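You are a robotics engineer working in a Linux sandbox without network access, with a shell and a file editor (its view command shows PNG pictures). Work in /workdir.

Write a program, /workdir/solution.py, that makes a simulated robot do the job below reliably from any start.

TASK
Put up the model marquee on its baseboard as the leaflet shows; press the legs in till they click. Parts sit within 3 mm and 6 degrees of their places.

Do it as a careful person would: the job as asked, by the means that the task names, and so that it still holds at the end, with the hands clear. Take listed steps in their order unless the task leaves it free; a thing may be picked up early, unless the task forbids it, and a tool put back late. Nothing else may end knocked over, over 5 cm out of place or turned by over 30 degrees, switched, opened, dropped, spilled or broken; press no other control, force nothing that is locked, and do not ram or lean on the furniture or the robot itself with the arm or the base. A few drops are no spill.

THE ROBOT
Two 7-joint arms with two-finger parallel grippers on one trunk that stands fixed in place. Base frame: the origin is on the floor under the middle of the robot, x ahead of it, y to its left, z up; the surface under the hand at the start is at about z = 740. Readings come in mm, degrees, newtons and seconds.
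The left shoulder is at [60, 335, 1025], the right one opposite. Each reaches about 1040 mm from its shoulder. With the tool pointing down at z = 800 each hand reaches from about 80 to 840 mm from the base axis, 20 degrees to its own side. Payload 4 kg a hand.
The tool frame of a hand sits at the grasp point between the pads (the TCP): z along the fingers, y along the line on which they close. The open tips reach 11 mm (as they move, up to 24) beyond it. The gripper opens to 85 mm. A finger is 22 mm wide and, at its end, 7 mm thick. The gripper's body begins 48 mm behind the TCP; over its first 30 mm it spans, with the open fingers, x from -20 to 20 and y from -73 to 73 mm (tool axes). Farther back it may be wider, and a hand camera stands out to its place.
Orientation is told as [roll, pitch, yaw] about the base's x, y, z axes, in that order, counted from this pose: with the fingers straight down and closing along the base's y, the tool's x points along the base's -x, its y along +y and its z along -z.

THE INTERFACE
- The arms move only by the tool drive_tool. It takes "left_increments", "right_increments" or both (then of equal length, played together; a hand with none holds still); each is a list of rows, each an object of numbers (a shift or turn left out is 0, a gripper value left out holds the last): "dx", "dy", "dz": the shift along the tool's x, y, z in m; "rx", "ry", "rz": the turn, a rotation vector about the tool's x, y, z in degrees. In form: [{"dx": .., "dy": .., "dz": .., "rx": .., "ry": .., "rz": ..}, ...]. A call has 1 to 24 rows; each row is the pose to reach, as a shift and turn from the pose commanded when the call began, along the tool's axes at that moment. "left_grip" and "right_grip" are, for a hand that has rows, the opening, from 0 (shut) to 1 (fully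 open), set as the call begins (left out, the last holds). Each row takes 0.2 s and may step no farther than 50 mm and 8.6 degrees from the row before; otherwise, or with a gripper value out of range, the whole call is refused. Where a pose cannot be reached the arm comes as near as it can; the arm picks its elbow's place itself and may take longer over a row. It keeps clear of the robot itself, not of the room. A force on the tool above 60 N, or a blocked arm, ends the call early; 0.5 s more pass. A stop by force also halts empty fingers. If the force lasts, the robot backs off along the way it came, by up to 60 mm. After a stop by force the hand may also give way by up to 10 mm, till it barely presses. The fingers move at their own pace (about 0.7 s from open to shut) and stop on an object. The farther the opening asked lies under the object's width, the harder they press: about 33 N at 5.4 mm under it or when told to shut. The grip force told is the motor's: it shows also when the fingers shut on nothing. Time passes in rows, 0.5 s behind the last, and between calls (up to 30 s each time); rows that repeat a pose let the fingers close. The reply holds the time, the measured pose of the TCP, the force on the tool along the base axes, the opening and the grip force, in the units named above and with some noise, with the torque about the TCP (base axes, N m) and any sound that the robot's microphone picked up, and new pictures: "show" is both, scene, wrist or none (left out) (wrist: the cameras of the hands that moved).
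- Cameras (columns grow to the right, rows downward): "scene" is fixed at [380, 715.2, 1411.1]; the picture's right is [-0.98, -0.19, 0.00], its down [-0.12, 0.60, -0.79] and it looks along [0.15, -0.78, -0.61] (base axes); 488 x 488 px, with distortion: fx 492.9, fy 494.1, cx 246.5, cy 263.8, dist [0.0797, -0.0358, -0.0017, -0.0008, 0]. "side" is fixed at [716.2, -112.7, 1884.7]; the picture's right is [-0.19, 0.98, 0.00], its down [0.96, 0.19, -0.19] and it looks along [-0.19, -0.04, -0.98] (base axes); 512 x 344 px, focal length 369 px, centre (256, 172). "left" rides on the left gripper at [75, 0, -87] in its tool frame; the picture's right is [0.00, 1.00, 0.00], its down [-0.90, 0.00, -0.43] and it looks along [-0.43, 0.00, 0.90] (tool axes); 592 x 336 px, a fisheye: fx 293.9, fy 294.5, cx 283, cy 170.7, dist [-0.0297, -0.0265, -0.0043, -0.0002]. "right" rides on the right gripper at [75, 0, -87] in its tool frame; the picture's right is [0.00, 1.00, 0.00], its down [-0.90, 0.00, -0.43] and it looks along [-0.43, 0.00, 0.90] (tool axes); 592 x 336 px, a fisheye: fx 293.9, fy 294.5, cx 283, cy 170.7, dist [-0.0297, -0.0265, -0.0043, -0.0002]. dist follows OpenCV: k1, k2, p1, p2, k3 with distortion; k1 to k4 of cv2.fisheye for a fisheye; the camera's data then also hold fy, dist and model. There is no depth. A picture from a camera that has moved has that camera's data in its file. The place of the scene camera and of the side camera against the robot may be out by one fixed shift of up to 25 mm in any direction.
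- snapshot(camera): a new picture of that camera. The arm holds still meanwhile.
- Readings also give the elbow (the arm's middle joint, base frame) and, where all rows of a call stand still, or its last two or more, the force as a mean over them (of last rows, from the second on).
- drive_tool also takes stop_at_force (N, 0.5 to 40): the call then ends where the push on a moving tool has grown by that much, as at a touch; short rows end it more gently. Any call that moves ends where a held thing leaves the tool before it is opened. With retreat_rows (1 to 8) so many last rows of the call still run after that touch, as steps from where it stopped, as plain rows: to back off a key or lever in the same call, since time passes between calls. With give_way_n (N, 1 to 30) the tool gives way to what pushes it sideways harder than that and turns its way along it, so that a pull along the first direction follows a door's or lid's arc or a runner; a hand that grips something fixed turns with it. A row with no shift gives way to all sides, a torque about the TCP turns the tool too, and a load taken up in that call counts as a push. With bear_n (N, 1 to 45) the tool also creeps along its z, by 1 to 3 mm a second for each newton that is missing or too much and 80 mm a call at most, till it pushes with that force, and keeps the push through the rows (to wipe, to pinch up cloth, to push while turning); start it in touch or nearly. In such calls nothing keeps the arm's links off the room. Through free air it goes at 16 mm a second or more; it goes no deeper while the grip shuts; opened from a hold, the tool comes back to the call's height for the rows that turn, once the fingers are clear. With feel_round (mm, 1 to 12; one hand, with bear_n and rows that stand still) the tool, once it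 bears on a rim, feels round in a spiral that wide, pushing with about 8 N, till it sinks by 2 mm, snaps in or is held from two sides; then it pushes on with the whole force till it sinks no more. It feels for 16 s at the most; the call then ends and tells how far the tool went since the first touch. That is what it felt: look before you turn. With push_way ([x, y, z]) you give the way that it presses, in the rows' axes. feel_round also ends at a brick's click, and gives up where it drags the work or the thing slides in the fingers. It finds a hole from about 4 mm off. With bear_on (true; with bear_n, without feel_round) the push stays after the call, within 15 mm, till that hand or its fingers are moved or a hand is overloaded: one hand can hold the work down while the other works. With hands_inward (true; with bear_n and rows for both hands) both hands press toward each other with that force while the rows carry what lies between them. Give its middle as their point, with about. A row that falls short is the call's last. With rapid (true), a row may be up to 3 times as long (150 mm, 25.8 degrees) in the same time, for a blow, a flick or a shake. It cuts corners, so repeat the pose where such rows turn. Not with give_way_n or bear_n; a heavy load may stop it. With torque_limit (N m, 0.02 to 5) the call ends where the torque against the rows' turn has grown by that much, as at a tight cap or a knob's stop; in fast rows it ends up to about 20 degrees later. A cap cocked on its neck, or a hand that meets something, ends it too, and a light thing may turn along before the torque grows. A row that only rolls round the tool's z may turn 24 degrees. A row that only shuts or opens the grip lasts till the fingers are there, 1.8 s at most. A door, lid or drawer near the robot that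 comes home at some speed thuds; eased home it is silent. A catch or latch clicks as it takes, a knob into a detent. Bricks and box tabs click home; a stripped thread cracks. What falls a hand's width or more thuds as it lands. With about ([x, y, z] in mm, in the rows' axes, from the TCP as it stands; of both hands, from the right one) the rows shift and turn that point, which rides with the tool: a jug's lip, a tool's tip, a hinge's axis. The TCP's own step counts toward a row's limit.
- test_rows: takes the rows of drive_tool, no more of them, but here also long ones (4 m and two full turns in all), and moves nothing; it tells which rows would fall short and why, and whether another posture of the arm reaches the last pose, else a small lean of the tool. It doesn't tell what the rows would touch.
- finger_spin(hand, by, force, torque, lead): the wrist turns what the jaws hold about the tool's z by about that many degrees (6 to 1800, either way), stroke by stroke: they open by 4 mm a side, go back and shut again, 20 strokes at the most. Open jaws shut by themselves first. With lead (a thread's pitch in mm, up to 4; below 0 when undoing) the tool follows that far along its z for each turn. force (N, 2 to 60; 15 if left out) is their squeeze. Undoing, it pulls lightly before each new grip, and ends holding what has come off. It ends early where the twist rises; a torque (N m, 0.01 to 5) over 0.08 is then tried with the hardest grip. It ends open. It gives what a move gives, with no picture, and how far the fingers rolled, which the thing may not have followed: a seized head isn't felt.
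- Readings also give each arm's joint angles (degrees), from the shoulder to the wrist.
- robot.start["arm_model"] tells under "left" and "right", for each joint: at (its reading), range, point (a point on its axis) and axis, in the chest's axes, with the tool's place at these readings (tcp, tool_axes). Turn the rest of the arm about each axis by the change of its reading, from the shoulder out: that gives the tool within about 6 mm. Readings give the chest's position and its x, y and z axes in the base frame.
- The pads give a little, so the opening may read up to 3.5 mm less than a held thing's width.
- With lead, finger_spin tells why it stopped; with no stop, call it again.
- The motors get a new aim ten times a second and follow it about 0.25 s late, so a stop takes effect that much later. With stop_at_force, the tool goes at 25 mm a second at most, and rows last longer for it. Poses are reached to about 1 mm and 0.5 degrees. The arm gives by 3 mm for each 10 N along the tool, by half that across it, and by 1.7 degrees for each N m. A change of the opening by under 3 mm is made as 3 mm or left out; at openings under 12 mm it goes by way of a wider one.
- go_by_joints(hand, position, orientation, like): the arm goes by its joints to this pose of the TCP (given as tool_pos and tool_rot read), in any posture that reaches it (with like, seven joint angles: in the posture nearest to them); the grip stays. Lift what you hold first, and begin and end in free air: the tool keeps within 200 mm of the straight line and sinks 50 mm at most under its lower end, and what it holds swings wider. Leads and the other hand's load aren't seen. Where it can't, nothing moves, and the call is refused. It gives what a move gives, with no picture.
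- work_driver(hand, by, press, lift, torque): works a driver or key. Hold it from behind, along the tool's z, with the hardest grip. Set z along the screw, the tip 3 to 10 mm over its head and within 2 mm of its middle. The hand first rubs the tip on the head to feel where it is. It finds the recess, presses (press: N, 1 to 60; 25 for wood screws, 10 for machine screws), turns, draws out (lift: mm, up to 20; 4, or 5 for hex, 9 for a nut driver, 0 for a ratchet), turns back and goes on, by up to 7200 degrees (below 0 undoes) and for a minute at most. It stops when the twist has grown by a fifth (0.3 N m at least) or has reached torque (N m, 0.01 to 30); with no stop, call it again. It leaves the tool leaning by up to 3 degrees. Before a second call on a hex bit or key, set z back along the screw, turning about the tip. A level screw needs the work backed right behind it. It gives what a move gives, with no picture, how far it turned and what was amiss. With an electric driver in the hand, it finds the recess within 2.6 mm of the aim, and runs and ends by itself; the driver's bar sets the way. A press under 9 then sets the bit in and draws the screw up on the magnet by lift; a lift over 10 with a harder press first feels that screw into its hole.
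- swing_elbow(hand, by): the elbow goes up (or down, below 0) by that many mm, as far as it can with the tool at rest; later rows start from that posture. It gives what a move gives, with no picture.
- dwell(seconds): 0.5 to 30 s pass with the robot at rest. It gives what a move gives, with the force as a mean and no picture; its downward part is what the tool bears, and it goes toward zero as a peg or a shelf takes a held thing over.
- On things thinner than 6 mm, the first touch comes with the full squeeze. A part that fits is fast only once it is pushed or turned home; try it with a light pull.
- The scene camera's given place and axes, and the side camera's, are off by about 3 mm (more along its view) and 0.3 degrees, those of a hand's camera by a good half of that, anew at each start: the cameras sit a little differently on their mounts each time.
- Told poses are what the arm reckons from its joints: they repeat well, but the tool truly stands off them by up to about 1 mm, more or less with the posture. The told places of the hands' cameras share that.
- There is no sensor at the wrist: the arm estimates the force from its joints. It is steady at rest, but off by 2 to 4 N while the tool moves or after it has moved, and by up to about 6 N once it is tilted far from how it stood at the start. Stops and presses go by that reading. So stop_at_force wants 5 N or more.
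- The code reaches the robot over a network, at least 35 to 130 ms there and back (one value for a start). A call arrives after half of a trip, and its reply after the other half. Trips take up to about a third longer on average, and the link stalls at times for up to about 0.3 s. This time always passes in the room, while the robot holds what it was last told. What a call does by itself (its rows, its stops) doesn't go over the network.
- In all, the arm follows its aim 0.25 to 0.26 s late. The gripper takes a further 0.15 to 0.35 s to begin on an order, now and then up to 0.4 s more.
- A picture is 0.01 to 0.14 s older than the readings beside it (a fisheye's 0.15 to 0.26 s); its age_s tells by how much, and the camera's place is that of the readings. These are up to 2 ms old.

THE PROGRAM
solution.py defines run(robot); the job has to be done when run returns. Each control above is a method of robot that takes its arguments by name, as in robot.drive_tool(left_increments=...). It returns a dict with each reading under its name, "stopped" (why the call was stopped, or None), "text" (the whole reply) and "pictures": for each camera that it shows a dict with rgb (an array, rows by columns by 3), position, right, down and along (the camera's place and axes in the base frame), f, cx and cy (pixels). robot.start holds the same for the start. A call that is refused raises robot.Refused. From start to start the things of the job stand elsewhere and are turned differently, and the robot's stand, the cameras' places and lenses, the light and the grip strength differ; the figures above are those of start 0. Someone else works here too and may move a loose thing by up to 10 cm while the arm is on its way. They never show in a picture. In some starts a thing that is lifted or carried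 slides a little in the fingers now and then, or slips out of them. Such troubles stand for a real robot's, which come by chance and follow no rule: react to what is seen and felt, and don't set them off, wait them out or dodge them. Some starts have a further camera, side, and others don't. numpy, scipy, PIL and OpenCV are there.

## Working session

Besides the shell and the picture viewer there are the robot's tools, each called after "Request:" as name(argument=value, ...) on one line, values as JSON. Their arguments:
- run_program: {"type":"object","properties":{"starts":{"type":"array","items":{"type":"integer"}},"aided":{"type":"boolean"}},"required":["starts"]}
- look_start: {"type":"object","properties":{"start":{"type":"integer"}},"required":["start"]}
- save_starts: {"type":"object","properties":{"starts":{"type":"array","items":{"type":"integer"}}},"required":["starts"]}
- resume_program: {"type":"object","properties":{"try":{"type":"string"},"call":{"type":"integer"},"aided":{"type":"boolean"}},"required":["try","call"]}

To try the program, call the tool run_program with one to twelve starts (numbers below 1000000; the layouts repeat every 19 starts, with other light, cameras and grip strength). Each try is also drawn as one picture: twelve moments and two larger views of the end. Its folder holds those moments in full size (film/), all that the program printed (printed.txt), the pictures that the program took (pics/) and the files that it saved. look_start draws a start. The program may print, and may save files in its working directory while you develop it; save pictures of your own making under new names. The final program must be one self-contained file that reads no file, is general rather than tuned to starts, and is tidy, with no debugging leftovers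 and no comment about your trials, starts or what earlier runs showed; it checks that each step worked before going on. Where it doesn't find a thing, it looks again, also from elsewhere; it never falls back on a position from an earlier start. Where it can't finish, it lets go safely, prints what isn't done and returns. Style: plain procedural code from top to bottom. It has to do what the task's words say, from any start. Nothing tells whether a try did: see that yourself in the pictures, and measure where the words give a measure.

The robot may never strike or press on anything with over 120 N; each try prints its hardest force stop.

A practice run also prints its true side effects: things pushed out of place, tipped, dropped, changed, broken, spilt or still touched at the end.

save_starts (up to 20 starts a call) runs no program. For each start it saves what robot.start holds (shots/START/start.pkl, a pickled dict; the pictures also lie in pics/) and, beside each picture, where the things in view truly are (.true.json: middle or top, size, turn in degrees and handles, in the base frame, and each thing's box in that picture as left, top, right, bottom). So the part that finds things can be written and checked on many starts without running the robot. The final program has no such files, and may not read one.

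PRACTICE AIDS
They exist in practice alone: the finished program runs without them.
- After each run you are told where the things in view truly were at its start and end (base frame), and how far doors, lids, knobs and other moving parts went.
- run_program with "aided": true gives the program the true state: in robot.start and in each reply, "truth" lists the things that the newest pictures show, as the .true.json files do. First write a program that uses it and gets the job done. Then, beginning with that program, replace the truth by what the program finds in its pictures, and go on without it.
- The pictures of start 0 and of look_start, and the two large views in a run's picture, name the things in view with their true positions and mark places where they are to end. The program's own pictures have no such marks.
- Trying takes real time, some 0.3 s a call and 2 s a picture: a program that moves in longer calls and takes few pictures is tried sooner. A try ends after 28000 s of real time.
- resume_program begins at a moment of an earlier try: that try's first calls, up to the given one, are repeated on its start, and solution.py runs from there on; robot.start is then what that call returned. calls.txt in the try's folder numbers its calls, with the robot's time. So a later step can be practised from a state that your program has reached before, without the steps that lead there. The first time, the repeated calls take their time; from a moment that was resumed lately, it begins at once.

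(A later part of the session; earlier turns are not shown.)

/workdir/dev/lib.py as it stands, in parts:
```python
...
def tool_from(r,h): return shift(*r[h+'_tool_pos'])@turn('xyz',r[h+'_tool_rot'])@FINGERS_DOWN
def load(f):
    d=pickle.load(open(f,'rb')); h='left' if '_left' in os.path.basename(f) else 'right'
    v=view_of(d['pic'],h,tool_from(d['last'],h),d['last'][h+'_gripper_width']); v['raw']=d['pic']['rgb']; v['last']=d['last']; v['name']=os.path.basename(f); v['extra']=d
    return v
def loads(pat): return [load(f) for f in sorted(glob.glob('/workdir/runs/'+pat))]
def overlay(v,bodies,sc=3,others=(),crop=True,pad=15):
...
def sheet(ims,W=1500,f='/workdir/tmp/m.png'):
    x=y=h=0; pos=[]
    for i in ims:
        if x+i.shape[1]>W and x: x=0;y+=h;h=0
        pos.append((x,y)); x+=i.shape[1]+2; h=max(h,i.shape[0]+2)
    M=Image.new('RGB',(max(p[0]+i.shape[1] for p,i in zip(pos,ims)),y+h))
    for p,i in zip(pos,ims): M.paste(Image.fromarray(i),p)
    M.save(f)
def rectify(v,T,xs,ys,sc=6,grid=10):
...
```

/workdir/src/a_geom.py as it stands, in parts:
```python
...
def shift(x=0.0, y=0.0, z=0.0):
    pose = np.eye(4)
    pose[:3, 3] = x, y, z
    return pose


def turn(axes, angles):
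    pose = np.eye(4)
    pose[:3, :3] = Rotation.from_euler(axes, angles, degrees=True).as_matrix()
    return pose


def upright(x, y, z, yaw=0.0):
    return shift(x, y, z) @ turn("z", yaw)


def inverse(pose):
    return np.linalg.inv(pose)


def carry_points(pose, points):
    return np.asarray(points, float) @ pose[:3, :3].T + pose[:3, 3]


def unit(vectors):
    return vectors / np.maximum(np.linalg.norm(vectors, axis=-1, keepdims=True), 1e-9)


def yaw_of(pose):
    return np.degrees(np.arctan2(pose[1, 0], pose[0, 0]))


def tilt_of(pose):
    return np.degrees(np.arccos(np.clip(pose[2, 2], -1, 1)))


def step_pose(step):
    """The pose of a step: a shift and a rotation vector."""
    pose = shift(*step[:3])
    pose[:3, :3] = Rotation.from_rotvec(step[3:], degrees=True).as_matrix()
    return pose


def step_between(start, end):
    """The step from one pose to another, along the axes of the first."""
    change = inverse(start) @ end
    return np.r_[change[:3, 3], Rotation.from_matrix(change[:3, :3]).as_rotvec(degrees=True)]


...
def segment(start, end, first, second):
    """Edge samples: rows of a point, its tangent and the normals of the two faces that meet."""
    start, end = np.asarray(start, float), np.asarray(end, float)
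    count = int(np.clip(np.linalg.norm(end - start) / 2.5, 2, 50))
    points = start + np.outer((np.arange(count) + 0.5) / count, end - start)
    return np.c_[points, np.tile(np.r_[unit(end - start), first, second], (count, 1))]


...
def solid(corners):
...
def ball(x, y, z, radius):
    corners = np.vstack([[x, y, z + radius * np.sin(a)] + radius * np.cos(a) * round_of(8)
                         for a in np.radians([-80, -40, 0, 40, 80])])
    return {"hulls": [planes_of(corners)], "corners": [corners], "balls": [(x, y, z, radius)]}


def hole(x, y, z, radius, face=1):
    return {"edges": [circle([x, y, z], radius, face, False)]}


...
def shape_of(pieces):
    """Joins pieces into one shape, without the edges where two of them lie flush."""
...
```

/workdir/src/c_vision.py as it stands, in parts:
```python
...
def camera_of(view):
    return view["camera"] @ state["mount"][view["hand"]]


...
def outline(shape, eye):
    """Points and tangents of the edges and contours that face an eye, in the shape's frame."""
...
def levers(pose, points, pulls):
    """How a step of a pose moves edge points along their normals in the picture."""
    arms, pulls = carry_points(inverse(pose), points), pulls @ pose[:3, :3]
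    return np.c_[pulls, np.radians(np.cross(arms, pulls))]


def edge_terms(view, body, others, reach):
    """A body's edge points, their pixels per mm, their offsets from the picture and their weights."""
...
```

View /workdir/tmp/m.png

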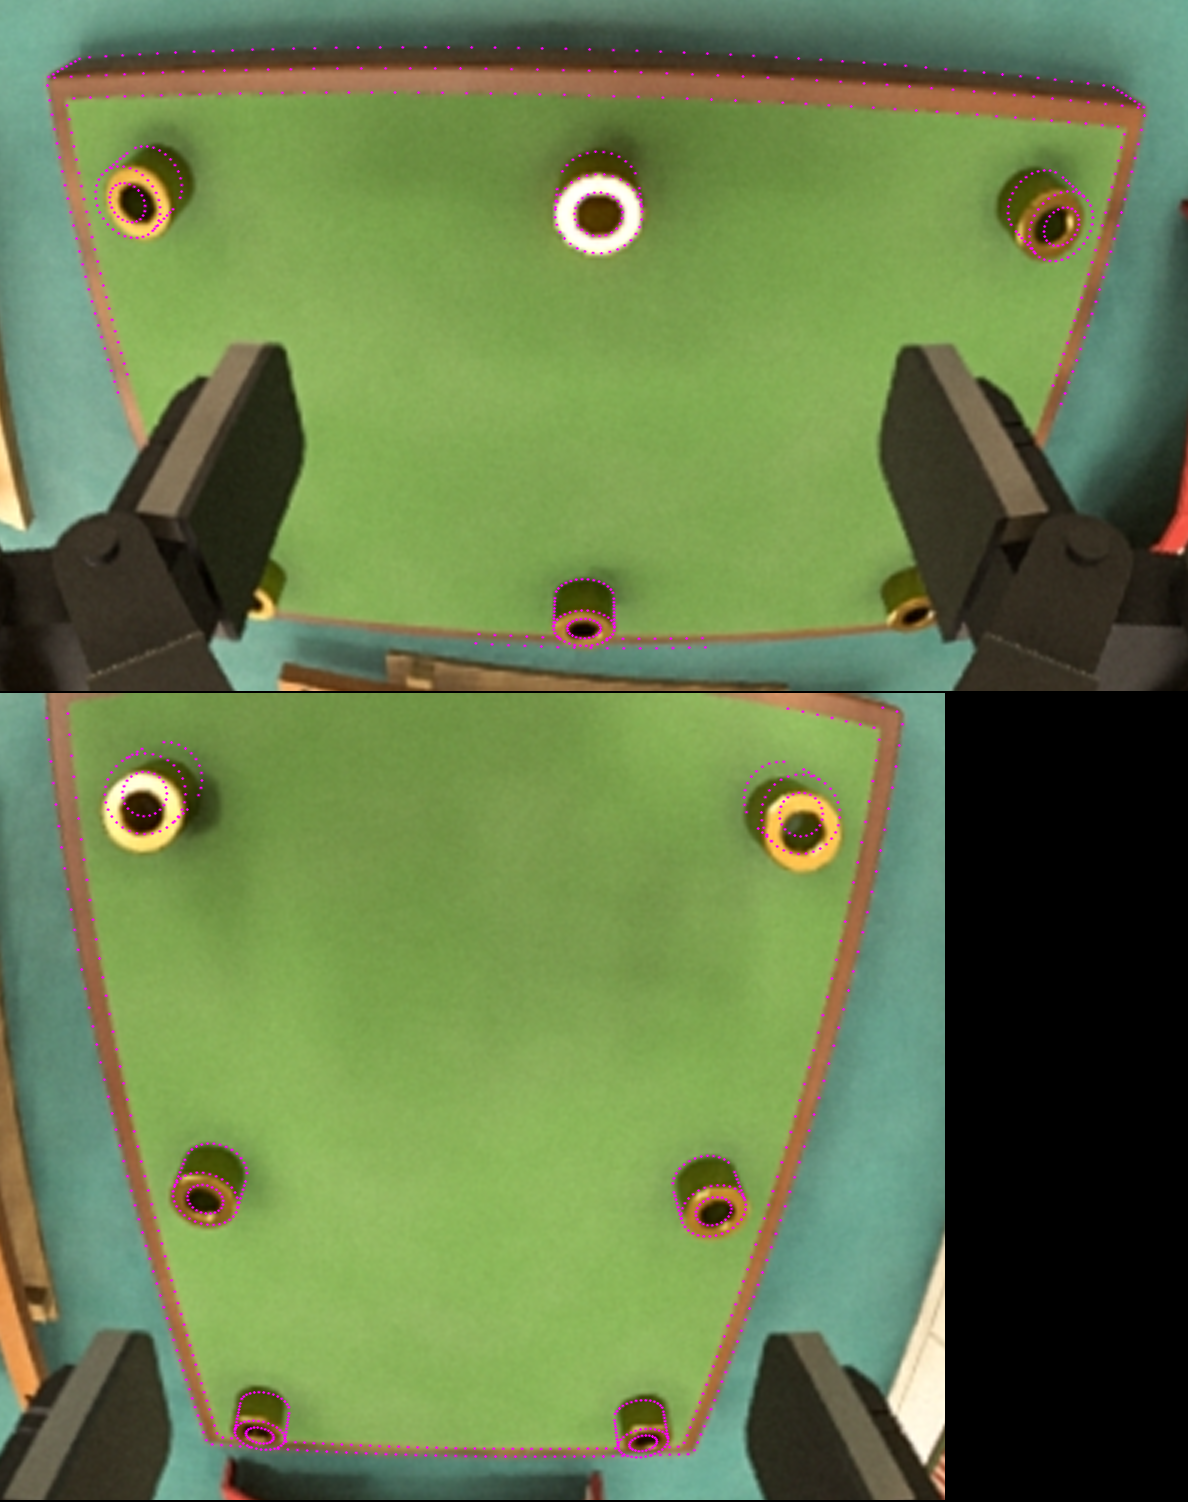

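```bash
cd /workdir/dev; cat >> lib.py <<'E'
from scipy.spatial import cKDTree
def bundle(V,make,dims,poses,spread,mount=True,reaches=(6,4,3,2,2,1.5,1.5,1.5),others=(),dsig=2.0):
    keys=list(dims); d=np.array([dims[k] for k in keys],float)+0.0137; d0=d.copy()
    bodies=[{'pose':p.copy()} for p in poses]; nb=len(bodies); n=12+6*nb+len(d)
    for reach in reaches:
        sh=make(**dict(zip(keys,d))); eps=2e-3
        shp=[make(**dict(zip(keys,d+eps*np.eye(len(d))[k]))) for k in range(len(d))]
        for b in bodies: b['shape']=sh
        H=np.zeros((n,n)); g=np.zeros(n); allr=[]
        for v in V:
            for i,b in enumerate(bodies):
                pts,pulls,off,w=edge_terms(v,b,bodies+list(others),reach)
                if not len(pts): continue
                J=np.zeros((len(pts),n)); h=HANDS.index(v['hand'])
                J[:,6*h:6*h+6]=-levers(camera_of(v),pts,pulls)
                J[:,12+6*i:18+6*i]=levers(b['pose'],pts,pulls)
                eye=carry_points(inverse(b['pose']),camera_of(v)[:3,3])
                for k,s in enumerate(shp):
                    q=carry_points(b['pose'],outline(s,eye)[:,:3]); _,j=cKDTree(q).query(pts); m=(q[j]-pts)/eps
                    m[np.linalg.norm(m,axis=1)>6]=0
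                    J[:,12+6*nb+k]=(m*pulls).sum(1)
                W=J.T*w/(0.5*reach)**2; H+=W@J; g+=W@off; allr.append(off[w>.2])
        sig=np.r_[np.tile([3,3,3,.3,.3,.3],2)*(1 if mount else 1e-4),np.tile(spread,nb),[dsig]*len(d)]
        e=np.r_[np.concatenate([step_between(state['mount'][h],np.eye(4))*mount for h in HANDS]),np.concatenate([step_between(b['pose'],p) for b,p in zip(bodies,poses)]),d0-d]
        x=np.linalg.solve(H+np.diag(sig**-2.),g+e/sig**2)
        for k,h in enumerate(HANDS): state['mount'][h]=state['mount'][h]@step_pose(x[6*k:6*k+6])
        for i,b in enumerate(bodies): b['pose']=b['pose']@step_pose(x[12+6*i:18+6*i])
        d+=x[12+6*nb:]
    sd=np.sqrt(np.diag(np.linalg.inv(H+np.diag(sig**-2.))))
    print('rms',np.concatenate(allr).std().round(3),'dims',{k:f'{a:.2f}~{s:.2f}' for k,a,s in zip(keys,d,sd[12+6*nb:])})
    if mount: print('mount',[step_between(np.eye(4),state['mount'][h]) for h in HANDS], sd[:12])
    for b in bodies: print('  pose',b['pose'][:3,3],round(yaw_of(b['pose']),2),round(tilt_of(b['pose']),2))
    return bodies
NOM=shift(75,0,-87.7)@turn('y',-25.5)@turn('z',90)
E
cat > cal1.py <<'E'
from lib import *
def mk(a=150,b=105,h=20,la=144,lb=99,sx=115,sy=75,r=10,ri=5.5,top=34):
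    pieces = [box((-a, a), (-b, b), (0, h))]
    lawn = [(-la, -lb, h), (la, -lb, h), (la, lb, h), (-la, lb, h)]
    pieces.append({"edges": [segment(lawn[k - 1], lawn[k], UP, UP) for k in range(4)]})
    for x in (-sx,0,sx):
      for y in (-sy,sy):
        pieces += [rod(x, y, r, h, top), hole(x, y, top, ri)]
    return shape_of(pieces)
for mode in 'abc':
    V=loads('003*/*board.pkl'); state['mount']={h:np.eye(4) for h in HANDS}
    for v in V:
        if mode=='b': v['camera']=v['tool']@NOM
        if mode=='c': v['camera']=v['camera']@step_pose(step_between(v['camera'],v['tool']@NOM)/2)
    board,=bundle(V,mk,dict(a=150,b=105,h=20,la=144,lb=99,sx=115,sy=75,r=10,ri=5.5),[upright(558,5,740,-91.4)],[5,5,5,.01,.01,1],reaches=(4,3,2,1.5,1.5))
    E=[]
    for v in V:
        b=dict(board); q=fit(b,[v],[5,5,5,1,1,1],reaches=(3,2,1.5,1.5)); E.append(step_between(board['pose'],b['pose']))
        if mode=='a': print(round(q,2),E[-1])
    print(mode,np.std(E[:11],0),np.std(E[11:],0))
    if mode=='a': pickle.dump(state['mount'],open('mount5.pkl','wb'))
E
time python3 cal1.py
```

```text
rms 0.296 dims {'a': '149.13~0.06', 'b': '104.29~0.04', 'h': '18.76~0.06', 'la': '143.04~0.06', 'lb': '98.04~0.04', 'sx': '114.92~0.05', 'sy': '74.97~0.03', 'r': '9.70~0.01', 'ri': '5.07~0.02'}
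mount [array([ 0.4 ,  0.36,  4.91, -0.07,  0.16,  0.04]), array([-0.  , -0.15,  1.96, -0.12,  0.02, -0.12])] [0.1  0.11 0.13 0.02 0.02 0.02 0.09 0.08 0.13 0.01 0.02 0.02]
  pose [558.57   4.8  739.47] -91.3 0.02
0.76 [-0.21  0.26 -0.24  0.   -0.01 -0.07]
0.81 [ 0.34 -0.09 -0.5   0.03 -0.07  0.01]
0.73 [ 0.16 -0.08 -0.15 -0.1   0.02 -0.04]
0.75 [ 0.14  0.22  0.18 -0.01  0.08 -0.03]
0.83 [ 0.02 -0.19  0.04 -0.05 -0.12  0.02]
0.7 [ 0.37  0.29  0.31 -0.06  0.08 -0.07]
0.76 [ 0.04  0.1  -0.21  0.06  0.12  0.  ]
0.76 [-0.09  0.42  0.13  0.09  0.06  0.03]
0.81 [-0.03 -0.02 -0.   -0.07 -0.02 -0.02]
0.7 [0.08 0.27 0.36 0.01 0.01 0.03]
0.7 [-0.04  0.11  0.17 -0.07  0.01  0.01]
0.74 [-0.83 -0.79 -0.89 -0.23  0.13  0.05]
0.74 [ 0.12 -0.11 -0.05 -0.07  0.03  0.01]
0.74 [-0.    0.24  0.06 -0.03  0.03  0.  ]
0.74 [ 0.18  0.02 -0.12 -0.03  0.03 -0.01]
0.82 [ 0.17  0.01  0.08 -0.03  0.13 -0.02]
0.8 [-0.09  0.   -0.02 -0.03  0.07  0.01]
0.79 [-0.01 -0.19 -0.07 -0.05  0.07  0.03]
0.8 [ 0.48 -0.34  0.18  0.01  0.04 -0.03]
0.83 [-0.74 -0.15 -0.26 -0.15  0.1  -0.  ]
0.82 [-0.13  0.26  0.45 -0.1  -0.03  0.02]
0.82 [-0.19 -0.16 -0.16 -0.13  0.    0.02]
a [0.17 0.18 0.25 0.06 0.07 0.04] [0.37 0.28 0.31 0.07 0.05 0.02]
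rms 0.312 dims {'a': '149.04~0.06', 'b': '104.25~0.04', 'h': '18.78~0.06', 'la': '142.97~0.06', 'lb': '98.00~0.04', 'sx': '114.88~0.05', 'sy': '74.96~0.03', 'r': '9.70~0.01', 'ri': '5.06~0.02'}
mount [array([-0.16, -0.41,  5.36, -0.14,  0.3 ,  0.02]), array([-0.34, -0.24,  2.32, -0.08,  0.09, -0.18])] [0.11 0.11 0.13 0.02 0.02 0.02 0.1  0.08 0.13 0.01 0.02 0.02]
  pose [558.07   4.71 738.97] -91.32 0.01
b [0.27 0.13 0.24 0.06 0.09 0.04] [0.35 0.21 0.2  0.11 0.12 0.03]
rms 0.297 dims {'a': '149.08~0.06', 'b': '104.27~0.04', 'h': '18.77~0.06', 'la': '143.00~0.06', 'lb': '98.02~0.04', 'sx': '114.90~0.05', 'sy': '74.97~0.03', 'r': '9.70~0.01', 'ri': '5.07~0.02'}
mount [array([ 0.13, -0.02,  5.14, -0.1 ,  0.23,  0.03]), array([-0.13, -0.19,  2.15, -0.1 ,  0.05, -0.15])] [0.1  0.11 0.13 0.02 0.02 0.02 0.09 0.08 0.13 0.01 0.02 0.02]
  pose [558.32   4.75 739.22] -91.31 0.01
c [0.19 0.13 0.23 0.05 0.07 0.03] [0.35 0.23 0.25 0.07 0.08 0.02]
real	0m10.227s
user	0m9.922s
sys	0m0.476s
```

```bash
cd /workdir/dev; cat > cal2.py <<'E'
from lib import *
state['mount']=pickle.load(open('mount5.pkl','rb'))
ims=[]
v,=loads('003*/s028*'); L=tool_from(v['last'],'left'); T=L@FINGERS_DOWN@shift(0,0,-62)
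ims.append(rectify(v,T@shift(0,-6,0)@turn('x',90),(-90,90),(-10,70),sc=8))
v,=loads('003*/s031*'); L=tool_from(v['last'],'left'); T=L@FINGERS_DOWN@shift(0,0,-62)
ims.append(rectify(v,T@shift(75,0,0),(-15,15),(-15,15),sc=10,grid=5))
v,=loads('003*/s049*'); L=tool_from(v['last'],'right'); T=L@FINGERS_DOWN@shift(0,0,-30)
ims.append(rectify(v,T,(-15,15),(-15,15),sc=10,grid=5))
v,=loads('003*/s038*'); L=tool_from(v['last'],'left'); T=L@FINGERS_DOWN@shift(0,0,-96)
ims.append(rectify(v,T@turn('x',90),(-15,15),(-10,20),sc=10,grid=5))
v,=loads('003*/s040*'); L=tool_from(v['last'],'left'); T=L@FINGERS_DOWN@shift(0,0,-96)
ims.append(rectify(v,T,(-15,15),(-15,15),sc=10,grid=5))
v,=loads('003*/s038*'); L=tool_from(v['last'],'left'); T=L@FINGERS_DOWN
ims.append(rectify(v,T@shift(0,-12,0)@turn('x',90),(-20,20),(-30,20),sc=6,grid=5))
v,=loads('003*/s049*'); L=tool_from(v['last'],'right'); T=L@shift(0,0,-100)
ims.append(rectify(v,T,(-100,120),(-70,70),sc=3,grid=10))
sheet(ims)
E
python3 cal2.py
```

```text
(no output)
```

View /workdir/tmp/m.png

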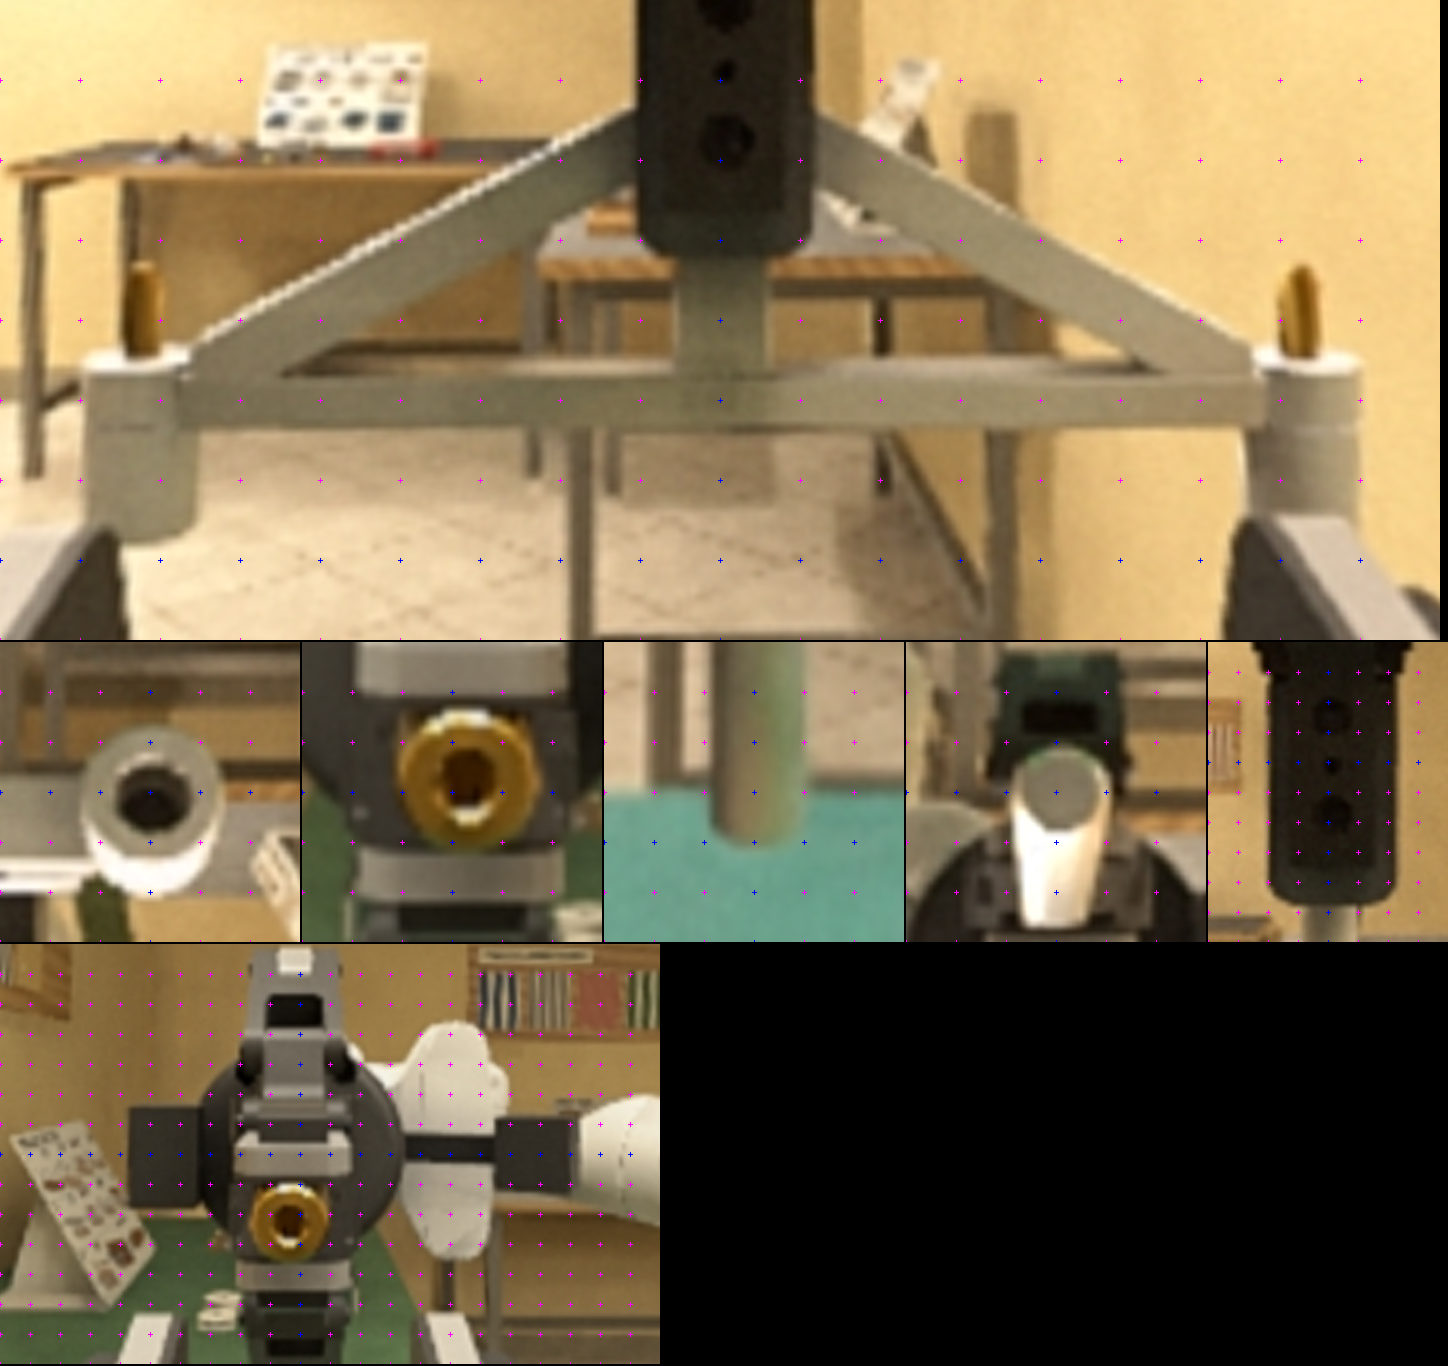

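```bash
cd /workdir/dev; cat > cal3.py <<'E'
from lib import *
def mkb():
    pieces = [box((-149.2, 149.2), (-104.3, 104.3), (0, 18.6))]
    lawn = [(-143, -98, 18.6), (143, -98, 18.6), (143, 98, 18.6), (-143, 98, 18.6)]
    pieces.append({"edges": [segment(lawn[k - 1], lawn[k], UP, UP) for k in range(4)]})
    for x in (-115,0,115):
      for y in (-75,75):
        pieces += [rod(x, y, 9.75, 18.6, 34), hole(x, y, 33.7, 5.2)]
    return shape_of(pieces)
V7=loads('002*/s*.pkl')
bundle([V7[i] for i in (0,2,6,7,8,9,10,13,15,16,17,18,19,20)],mkb,{},[upright(548,-25,740,-87)],[1,1,.3,.01,.01,1],reaches=(8,6,6,4,3,2,1.5,1.5))
m7=dict(state['mount']); m5=pickle.load(open('mount5.pkl','rb'))
V5=loads('003*/s*.pkl')
for VV,m in((V7,m7),(V5,m5)):
    for v in VV: v['camera']=v['camera']@m[v['hand']]
state['mount']={h:np.eye(4) for h in HANDS}
pickle.dump([[v['camera'] for v in VV] for VV in (V7,V5)],open('cams.pkl','wb'))
E
python3 cal3.py; cat > cal4.py <<'E'
from lib import *
V7=loads('002*/s*.pkl');V5=loads('003*/s*.pkl')
for VV,C in zip((V7,V5),pickle.load(open('cams.pkl','rb'))):
    for v,c in zip(VV,C): v['camera']=c
def pick(V,*i): return [V[k-1] for k in i]
SP=[3,3,.3,.1,.1,2]; ims=[]
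def truss(w=6,re=7,ze=22,t0=15,t1=22,xa=69,za=25,zb=59,th=9,k=6,zk=62,rp=2.25,zp=34):
    P=[box((-k,k),(-w,w),(t1-1,zk)),box((-70,70),(-w,w),(t0,t1))]+pin(0,0,rp,zk,84)
    for s in(-1,1):
        P+=[rod(75*s,0,re,0,ze)]+pin(75*s,0,rp,ze,zp)
        P.append(solid([(s*x,y,z) for y in(-w,w) for x,z in((xa,za),(5.5,zb),(5.5-th*.47,zb-th*.88),(xa-th*.47,za-th*.88))]))
    return shape_of(P)
D=dict(w=6,re=7,ze=22,t0=15,t1=22,xa=69,za=25,zb=59,th=8,k=6,zk=62,rp=2.25,zp=34)
V=pick(V7,19,20,21,7)
B=bundle(V,truss,D,[upright(529,309,750,3),upright(531,254,750,3),upright(534,200,750,3)],SP,False); ims.append(overlay(V[2],B))
def trk(a=90,b=70,h=10): return shape_of([box((-a,a),(-b,b),(0,h))])
bundle(V,trk,dict(a=90,b=70,h=10),[upright(531,254,740,3)],SP,False,others=B,reaches=(12,10,8,6,4,3,2,1.5),dsig=10)
V=pick(V5,23,24,25,4,5,6)
B=bundle(V,truss,D,[upright(594,344,750,-15),upright(580,291,750,-15),upright(566,238,750,-15)],SP,False)
def leg(r=5,h=96,rp=2.7): return shape_of([rod(0,0,r,24,h)]+pin(0,0,rp,h,108))
V=pick(V7,17,18,20,21,10); T=upright(338,171.5,740,-89)
B=bundle(V,leg,dict(r=5,h=96,rp=2.7),[T@shift(x,y,6) for x in(-50,0,50) for y in(-25,25)],SP,False); 
B+=bundle(V,trk,dict(a=75,b=45,h=30),[T],SP,False,others=B,reaches=(12,10,8,6,4,3,2,1.5),dsig=10);ims.append(overlay(V[1],B))
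def rail(a=127,b=6.5,h=10,sx=115,r=3): return shape_of([box((-a,a),(-b,b),(0,h))]+[hole(x,0,h,r) for x in(-sx,0,sx)])
V=pick(V7,8,9,10,11,17)
B=bundle(V,rail,dict(a=127,b=6.5,h=10,sx=115,r=3),[upright(334,-56,755,-94),upright(367,-59,755,-94),upright(400,-61,755,-94)],SP,False); ims.append(rectify(V[2],B[1]['pose']@shift(0,0,-9),(-130,130),(-55,55),sc=3))
def fin(r=7,h=14,R=7.5,z=22.5): return shape_of([rod(0,0,r,0,h),rod(0,0,3,h,z-5,rims=()),ball(0,0,z,R)])
V=pick(V7,11,12,13,15)
B=bundle(V,fin,dict(r=7,h=14,R=7.5,z=22.5),[upright(363,-363,740),upright(347,-235,740),upright(333,-435,740)],SP,False); ims.append(overlay(V[2],B[2:],sc=5))
def roof(a=48,b=87,ze=17,c=7,zr=65,ha=25,hb=7,sw=13.7):
    P=[box((-ha,ha),(-hb,hb),(zr-1,80)),solid([(x,s*y,z) for x in(-a,a) for s in(-1,1) for y,z in((c,zr),(c,zr-3))])]
    for s in(-1,1):
        P+=[solid([(x,s*y,z) for x in(-a,a) for y,z in((c,zr),(b,ze),(b,ze-3),(c,zr-3))]),box((-a,a),(s*(b-3),s*b),(3,ze))]
        n=unit(np.array([0,s*(zr-ze),b-c]))
        P.append({'edges':[segment((k*sw,s*c,zr),(k*sw,s*b,ze),n,n) for k in(-2.5,-1.5,-.5,.5,1.5,2.5)]})
    return shape_of(P)
V=pick(V7,1,7,14,15,16,13)
D=dict(a=48,b=87,ze=17,c=7,zr=65,ha=25,hb=7,sw=13.7)
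B=bundle(V,roof,D,[upright(564,-277,740,82)],SP,False,reaches=(10,8,6,4,3,2,2,1.5,1.5)); ims+= [overlay(V[3],B,sc=2.3),overlay(V[4],B,sc=2.3)]
B=bundle(pick(V5,51,52,53,42,43,16,17),roof,D,[upright(535,-226,740,87)],SP,False,reaches=(10,8,6,4,3,2,2,1.5,1.5))
sheet(ims,1600)
E
time python3 cal4.py
```

```text
rms 0.329 dims {}
mount [array([-1.5 ,  1.86, -3.93, -0.36,  0.19, -0.03]), array([ 0.62,  2.05, -0.62,  0.07, -0.06,  0.18])] [0.24 0.33 0.16 0.05 0.03 0.02 0.09 0.08 0.06 0.02 0.02 0.01]
  pose [548.8  -25.33 740.67] -87.09 0.01
rms 0.321 dims {'w': '6.24~0.02', 're': '7.33~0.04', 'ze': '22.94~0.16', 't0': '16.96~0.16', 't1': '22.50~0.19', 'xa': '66.99~0.20', 'za': '25.35~0.19', 'zb': '58.72~0.15', 'th': '8.14~0.09', 'k': '5.66~0.07', 'zk': '62.69~0.18', 'rp': '2.19~0.03', 'zp': '34.64~0.19'}
  pose [528.89 309.91 750.6 ] 2.73 0.05
  pose [531.42 254.73 750.59] 2.71 0.08
  pose [533.97 199.74 750.76] 2.63 0.09
rms 0.304 dims {'a': '90.55~0.11', 'b': '74.74~0.11', 'h': '9.45~0.27'}
  pose [531.72 255.43 740.77] 2.74 0.07
rms 0.275 dims {'w': '6.03~0.02', 're': '7.29~0.04', 'ze': '21.98~0.21', 't0': '17.01~0.23', 't1': '18.06~0.28', 'xa': '68.11~0.27', 'za': '23.83~0.26', 'zb': '58.02~0.19', 'th': '8.27~0.16', 'k': '5.74~0.09', 'zk': '62.01~0.18', 'rp': '2.34~0.03', 'zp': '34.02~0.24'}
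  pose [594.91 343.51 750.22] -14.85 0.09
  pose [580.8  290.12 750.05] -14.96 0.09
  pose [566.65 236.76 749.81] -14.97 0.02
rms 0.316 dims {'r': '4.95~0.02', 'h': '96.63~0.13', 'rp': '2.93~0.04'}
  pose [312.32 221.32 745.89] -89.0 0.04
  pose [361.95 222.27 745.98] -89.0 0.07
  pose [313.39 171.1  745.89] -89.0 0.04
  pose [363.31 172.51 746.23] -89.0 0.0
  pose [314.83 121.15 746.2 ] -89.0 0.07
  pose [364.51 122.39 746.1 ] -89.0 0.11
rms 0.318 dims {'a': '75.11~0.05', 'b': '47.07~0.04', 'h': '27.93~0.14'}
  pose [338.61 171.98 741.45] -88.53 0.14
rms 0.291 dims {'a': '127.05~0.07', 'b': '6.62~0.02', 'h': '10.12~0.10', 'sx': '115.09~0.06', 'r': '2.86~0.03'}
  pose [335.27 -55.51 755.6 ] -94.21 0.07
  pose [368.11 -58.23 755.89] -94.22 0.03
  pose [401.07 -60.79 755.87] -94.24 0.04
rms 0.368 dims {'r': '6.62~0.05', 'h': '12.36~0.20', 'R': '7.51~0.04', 'z': '22.96~0.17'}
  pose [ 363.82 -362.94  740.33] -0.02 0.01
  pose [ 347.61 -234.92  740.47] -0.12 0.01
  pose [ 334.47 -434.7   740.52] -0.04 0.0
rms 0.346 dims {'a': '48.33~0.04', 'b': '87.56~0.05', 'ze': '21.28~0.14', 'c': '7.68~0.06', 'zr': '63.13~0.14', 'ha': '23.44~0.13', 'hb': '6.77~0.05', 'sw': '13.85~0.01'}
  pose [ 564.58 -277.06  739.67] 81.8 0.13
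rms 0.331 dims {'a': '48.22~0.03', 'b': '87.52~0.03', 'ze': '21.20~0.13', 'c': '7.77~0.05', 'zr': '64.04~0.13', 'ha': '23.34~0.13', 'hb': '6.99~0.06', 'sw': '13.75~0.01'}
  pose [ 535.39 -226.34  739.29] 87.48 0.05
real	0m13.117s
user	0m12.953s
sys	0m0.372s
```

View /workdir/tmp/m.png

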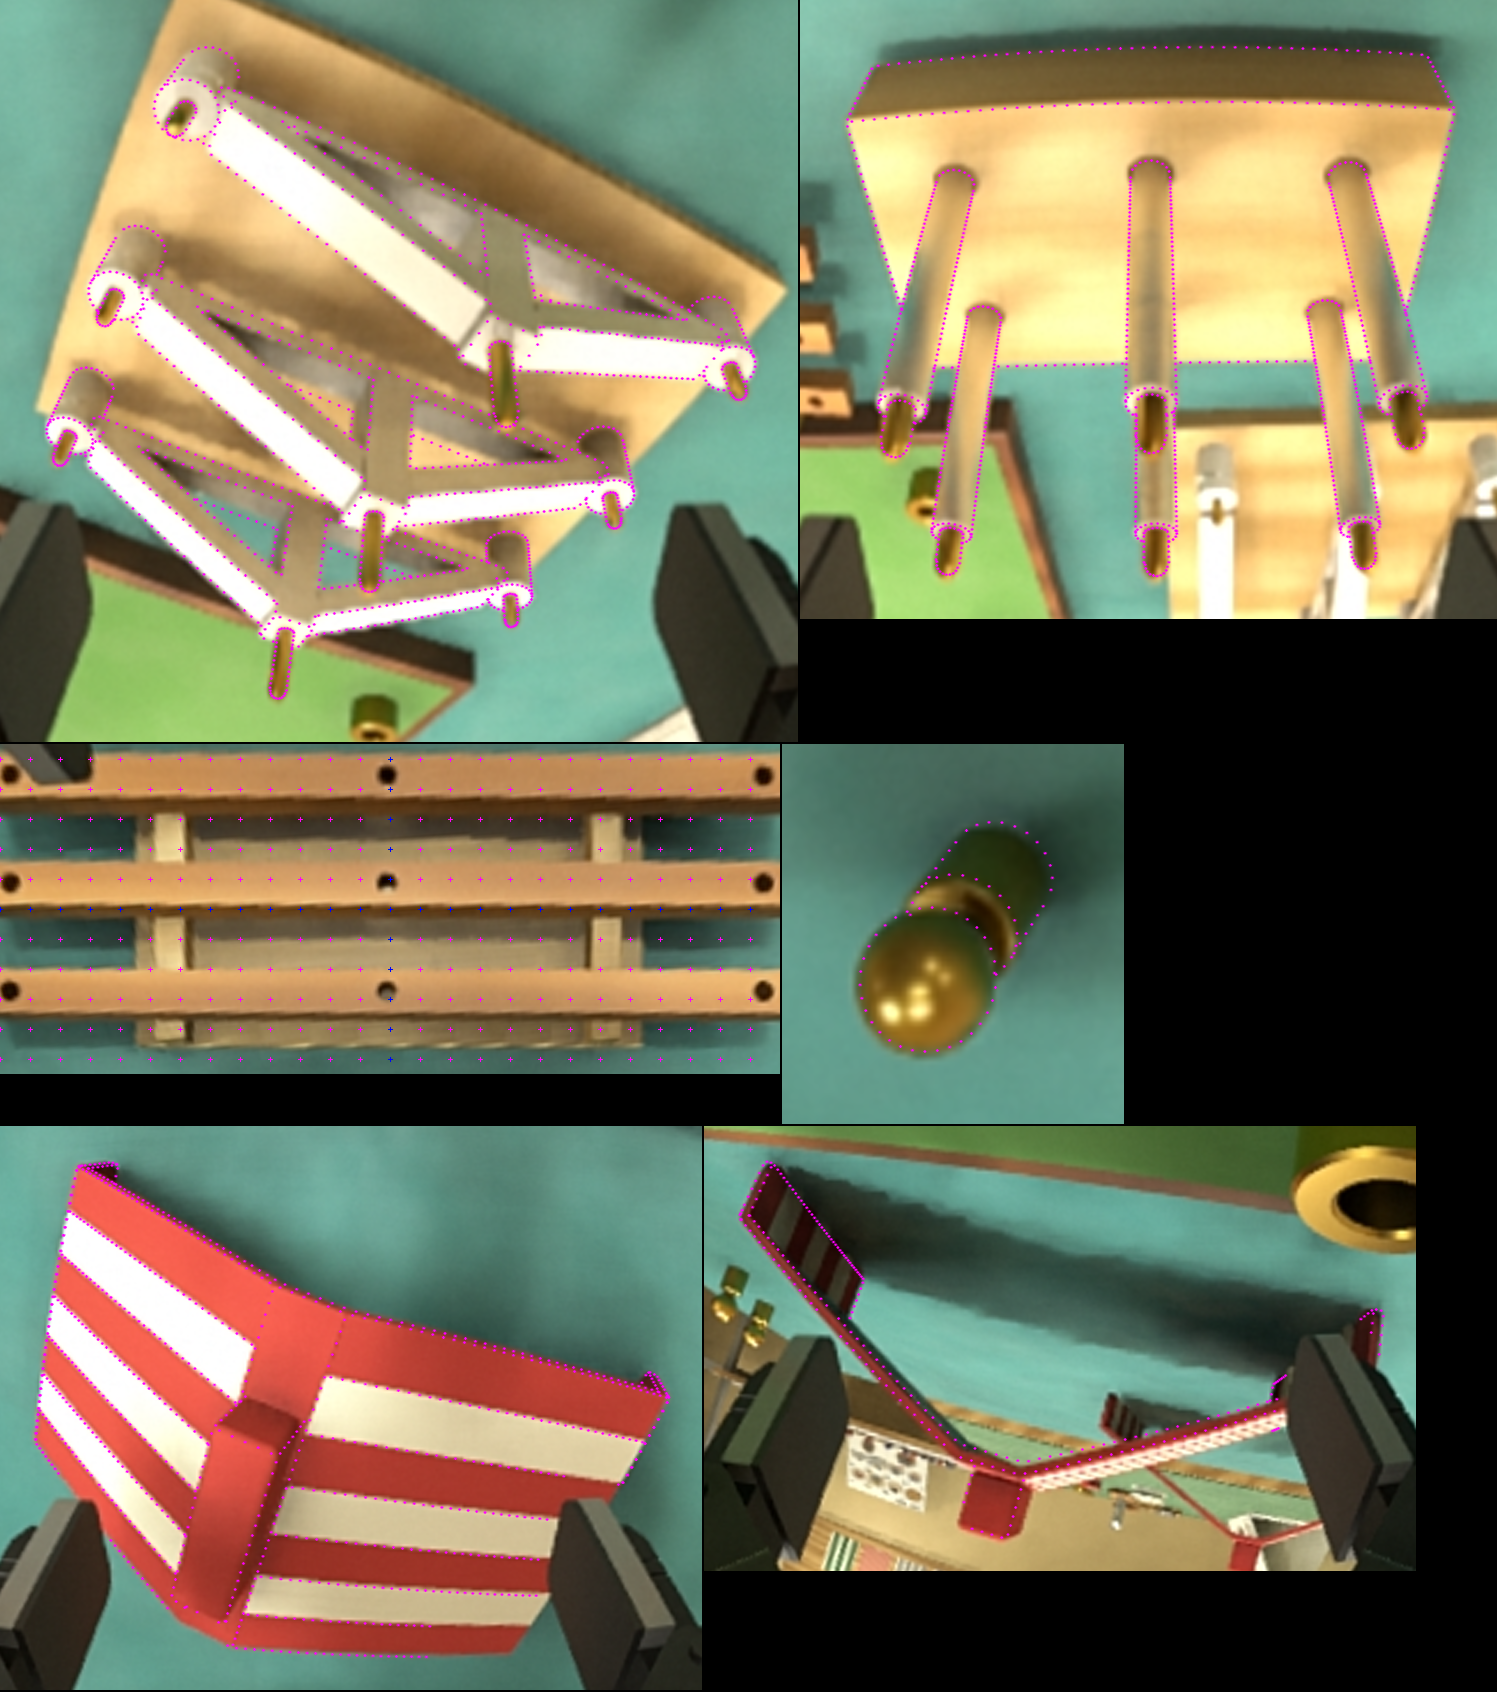

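```bash
cd /workdir/dev; cat > arm1.py <<'E'
from lib import *
def swivel(r,h):
    T=tool_from(r,h); S=np.array([60,335*SIDE[h],1025.]); W=T[:3,3]-309.5*T[:3,2]; E=np.array(r[h+'_elbow'])
    a=unit(W-S); u=unit(UP-a*a[2]); o=np.cross(u,a)*SIDE[h]
    return np.degrees(np.arctan2((E-S)@o,(E-S)@u)).round(), np.linalg.norm(W-S).round()
r=pickle.load(open('../shots/5/start.pkl','rb'))
for h in HANDS: print(h,r[h+'_tool_pos'],r[h+'_joint angles'],swivel(r,h))
for pat,n in (('003*/s*.pkl',26),('002*/s*.pkl',21)):
  for f in sorted(glob.glob('/workdir/runs/'+pat))[:n]:
    r=pickle.load(open(f,'rb'))['last']; h='left' if 'left' in f else 'right'
    if 's001' in f: print('left',r['left_tool_pos'],r['left_joint angles'],*swivel(r,'left'))
    print(h[0],np.round(r[h+'_tool_pos']).astype(int),np.round(r[h+'_tool_rot']).astype(int),np.round(r[h+'_joint angles']).astype(int),*swivel(r,h))
E
python3 arm1.py
```

```text
left [470.4, 271.6, 1018.2] [137.3, -48.4, 82.7, 94.2, 47.9, 92.6, 124.7] (np.float64(65.0), np.float64(514.0))
right [448.7, -100.2, 1055.2] [14.5, 21.7, -23.9, 79.8, 8.7, 80.3, 141.7] (np.float64(11.0), np.float64(567.0))
left [400.1, 420.0, 1050.2] [102.3, -37.1, 78.7, 100.3, 36.1, 88.3, 92.6] 53.0 485.0
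r [511   5 984] [0 0 0] [ 26  39 -22  64  14  79 134] 17.0 626.0
r [585   5 932] [ 0 18  0] [ 27  71 -22   8  11 116 147] 30.0 735.0
r [535  27 912] [  0   0 -45] [ 31  46 -13  64  10  72  92] 11.0 629.0
r [558  71 984] [  0   0 -90] [38 51 -3 39  2 90 50] 5.0 697.0
r [558 -24 915] [  0  25 -90] [ 10  39 -16  83 -16  51  78] 12.0 556.0
r [558  73 899] [  0 -15 -90] [45 64  4 27  8 99 48] -1.0 718.0
r [591  37 940] [   0    0 -135] [36 52  5 44 -4 84 12] -2.0 687.0
r [604   5 985] [   0    0 -180] [ 36  50  13  40 -10  91 -27] -9.0 696.0
r [508   5 914] [  0  25 180] [ 66  32  29  98   3  34 -45] -15.0 495.0
r [644   5 868] [   0    0 -180] [ 34  60  13  41 -12  80 -25] -10.0 694.0
r [494   5 867] [   0    0 -180] [ 45  42  13  80 -10  59 -30] -8.0 570.0
l [501  48 992] [0 0 6] [175 -58  90  76  58  97 101] 71.0 593.0
l [502  48 990] [0 0 6] [176 -58  91  75  58  97 101] 71.0 595.0
l [504  47 987] [0 0 8] [175 -58  91  75  58  97 100] 71.0 594.0
l [505  47 987] [0 0 9] [175 -58  91  75  58  96  99] 71.0 595.0
l [558  34 914] [ 0 25 90] [160 -63 100  86  49  62  32] 66.0 552.0
l [558   0 908] [ 0 10 90] [175 -68  93  73  64  84  21] 76.0 601.0
l [558   0 909] [ 0 10 90] [175 -69  92  74  65  84  20] 77.0 601.0
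l [562   0 912] [ 0 10 94] [175 -71  87  73  70  88  15] 82.0 601.0
l [522   5 914] [ -2  22 160] [175 -63  91 100  85  81 -76] 70.0 492.0
l [530   7 911] [ -1  20 162] [175 -60  95  97  81  77 -74] 66.0 504.0
l [530   7 910] [ -1  20 162] [176 -60  95  96  81  78 -74] 67.0 507.0
l [579 292 943] [  0   0 -15] [147 -68  82  81  70 101 143] 84.0 569.0
l [580 290 862] [  0   0 -15] [146 -75  86  88  75  94 140] 84.0 541.0
l [580 291 812] [  0   0 -15] [146 -79  89  90  79  91 139] 85.0 531.0
l [580 291 812] [  0   0 -15] [146 -79  89  90  79  91 139] 85.0 531.0
left [400.2, 349.9, 1050.2] [-46.9, 9.4, -50.1, 99.1, 7.4, 74.9, 175.2] 10.0 477.0
r [ 664 -129  919] [  0 -25   0] [ -2  44 -44  85  56  50 118] 31.0 545.0
r [ 744 -130 1018] [  0 -25   0] [  1  48 -48  56  50  68 138] 38.0 650.0
r [664 -30 918] [  0 -25   0] [ 11  49 -43  74  57  57 114] 33.0 589.0
r [ 744  -30 1018] [  0 -25   0] [ 15  54 -45  41  52  75 136] 40.0 689.0
r [664  70 918] [  0 -25   0] [ 24  56 -41  58  57  66 114] 35.0 647.0
r [ 744   70 1018] [  0 -25   0] [ 36  68 -40   1  54  90 146] 83.0 737.0
r [494 -24 944] [0 0 0] [  8  45 -53  76  36  76 119] 39.0 581.0
r [485 -29 822] [0 0 0] [  9  52 -48  87  42  60 112] 37.0 535.0
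r [500 -29 836] [ 0 20  0] [  9  64 -51  61  31  86 128] 46.0 634.0
r [343 -60 886] [0 0 0] [  6  35 -56 109  35  55 102] 32.0 431.0
r [ 366 -170  822] [0 0 0] [ -9  37 -51 122  45  42 108] 30.0 363.0
r [ 368 -363  818] [0 0 0] [-45  36 -54 128  48  39 136] 30.0 326.0
r [ 355 -363  816] [  0 -15   0] [-56  40 -68 145  92  36  93] 40.0 234.0
r [ 581 -277  838] [ 0 15  0] [-20  67 -64  66  49  90 143] 58.0 614.0
r [ 591 -266  836] [-15   2 -80] [-14  61 -48  64  35  84  71] 42.0 624.0
r [ 593 -191  792] [-20 -40 -85] [ 22  79 -25  32  48 111  52] 27.0 709.0
l [326 172 924] [0 0 0] [-13  17 -53 120  17  51 130] 16.0 375.0
l [286 171 899] [  0 -26   0] [ 14   6 -49 145  59  32  67] 5.0 241.0
l [517 253 900] [0 4 0] [-16  38 -41  91  26  64 149] 26.0 518.0
l [530 266 899] [ -3   2 -62] [ -25   86 -116   88   82  117  176] 109.0 527.0
l [507 306 879] [ -4 -15 -61] [ -36   99 -132  104   87  117  175] 130.0 454.0
```

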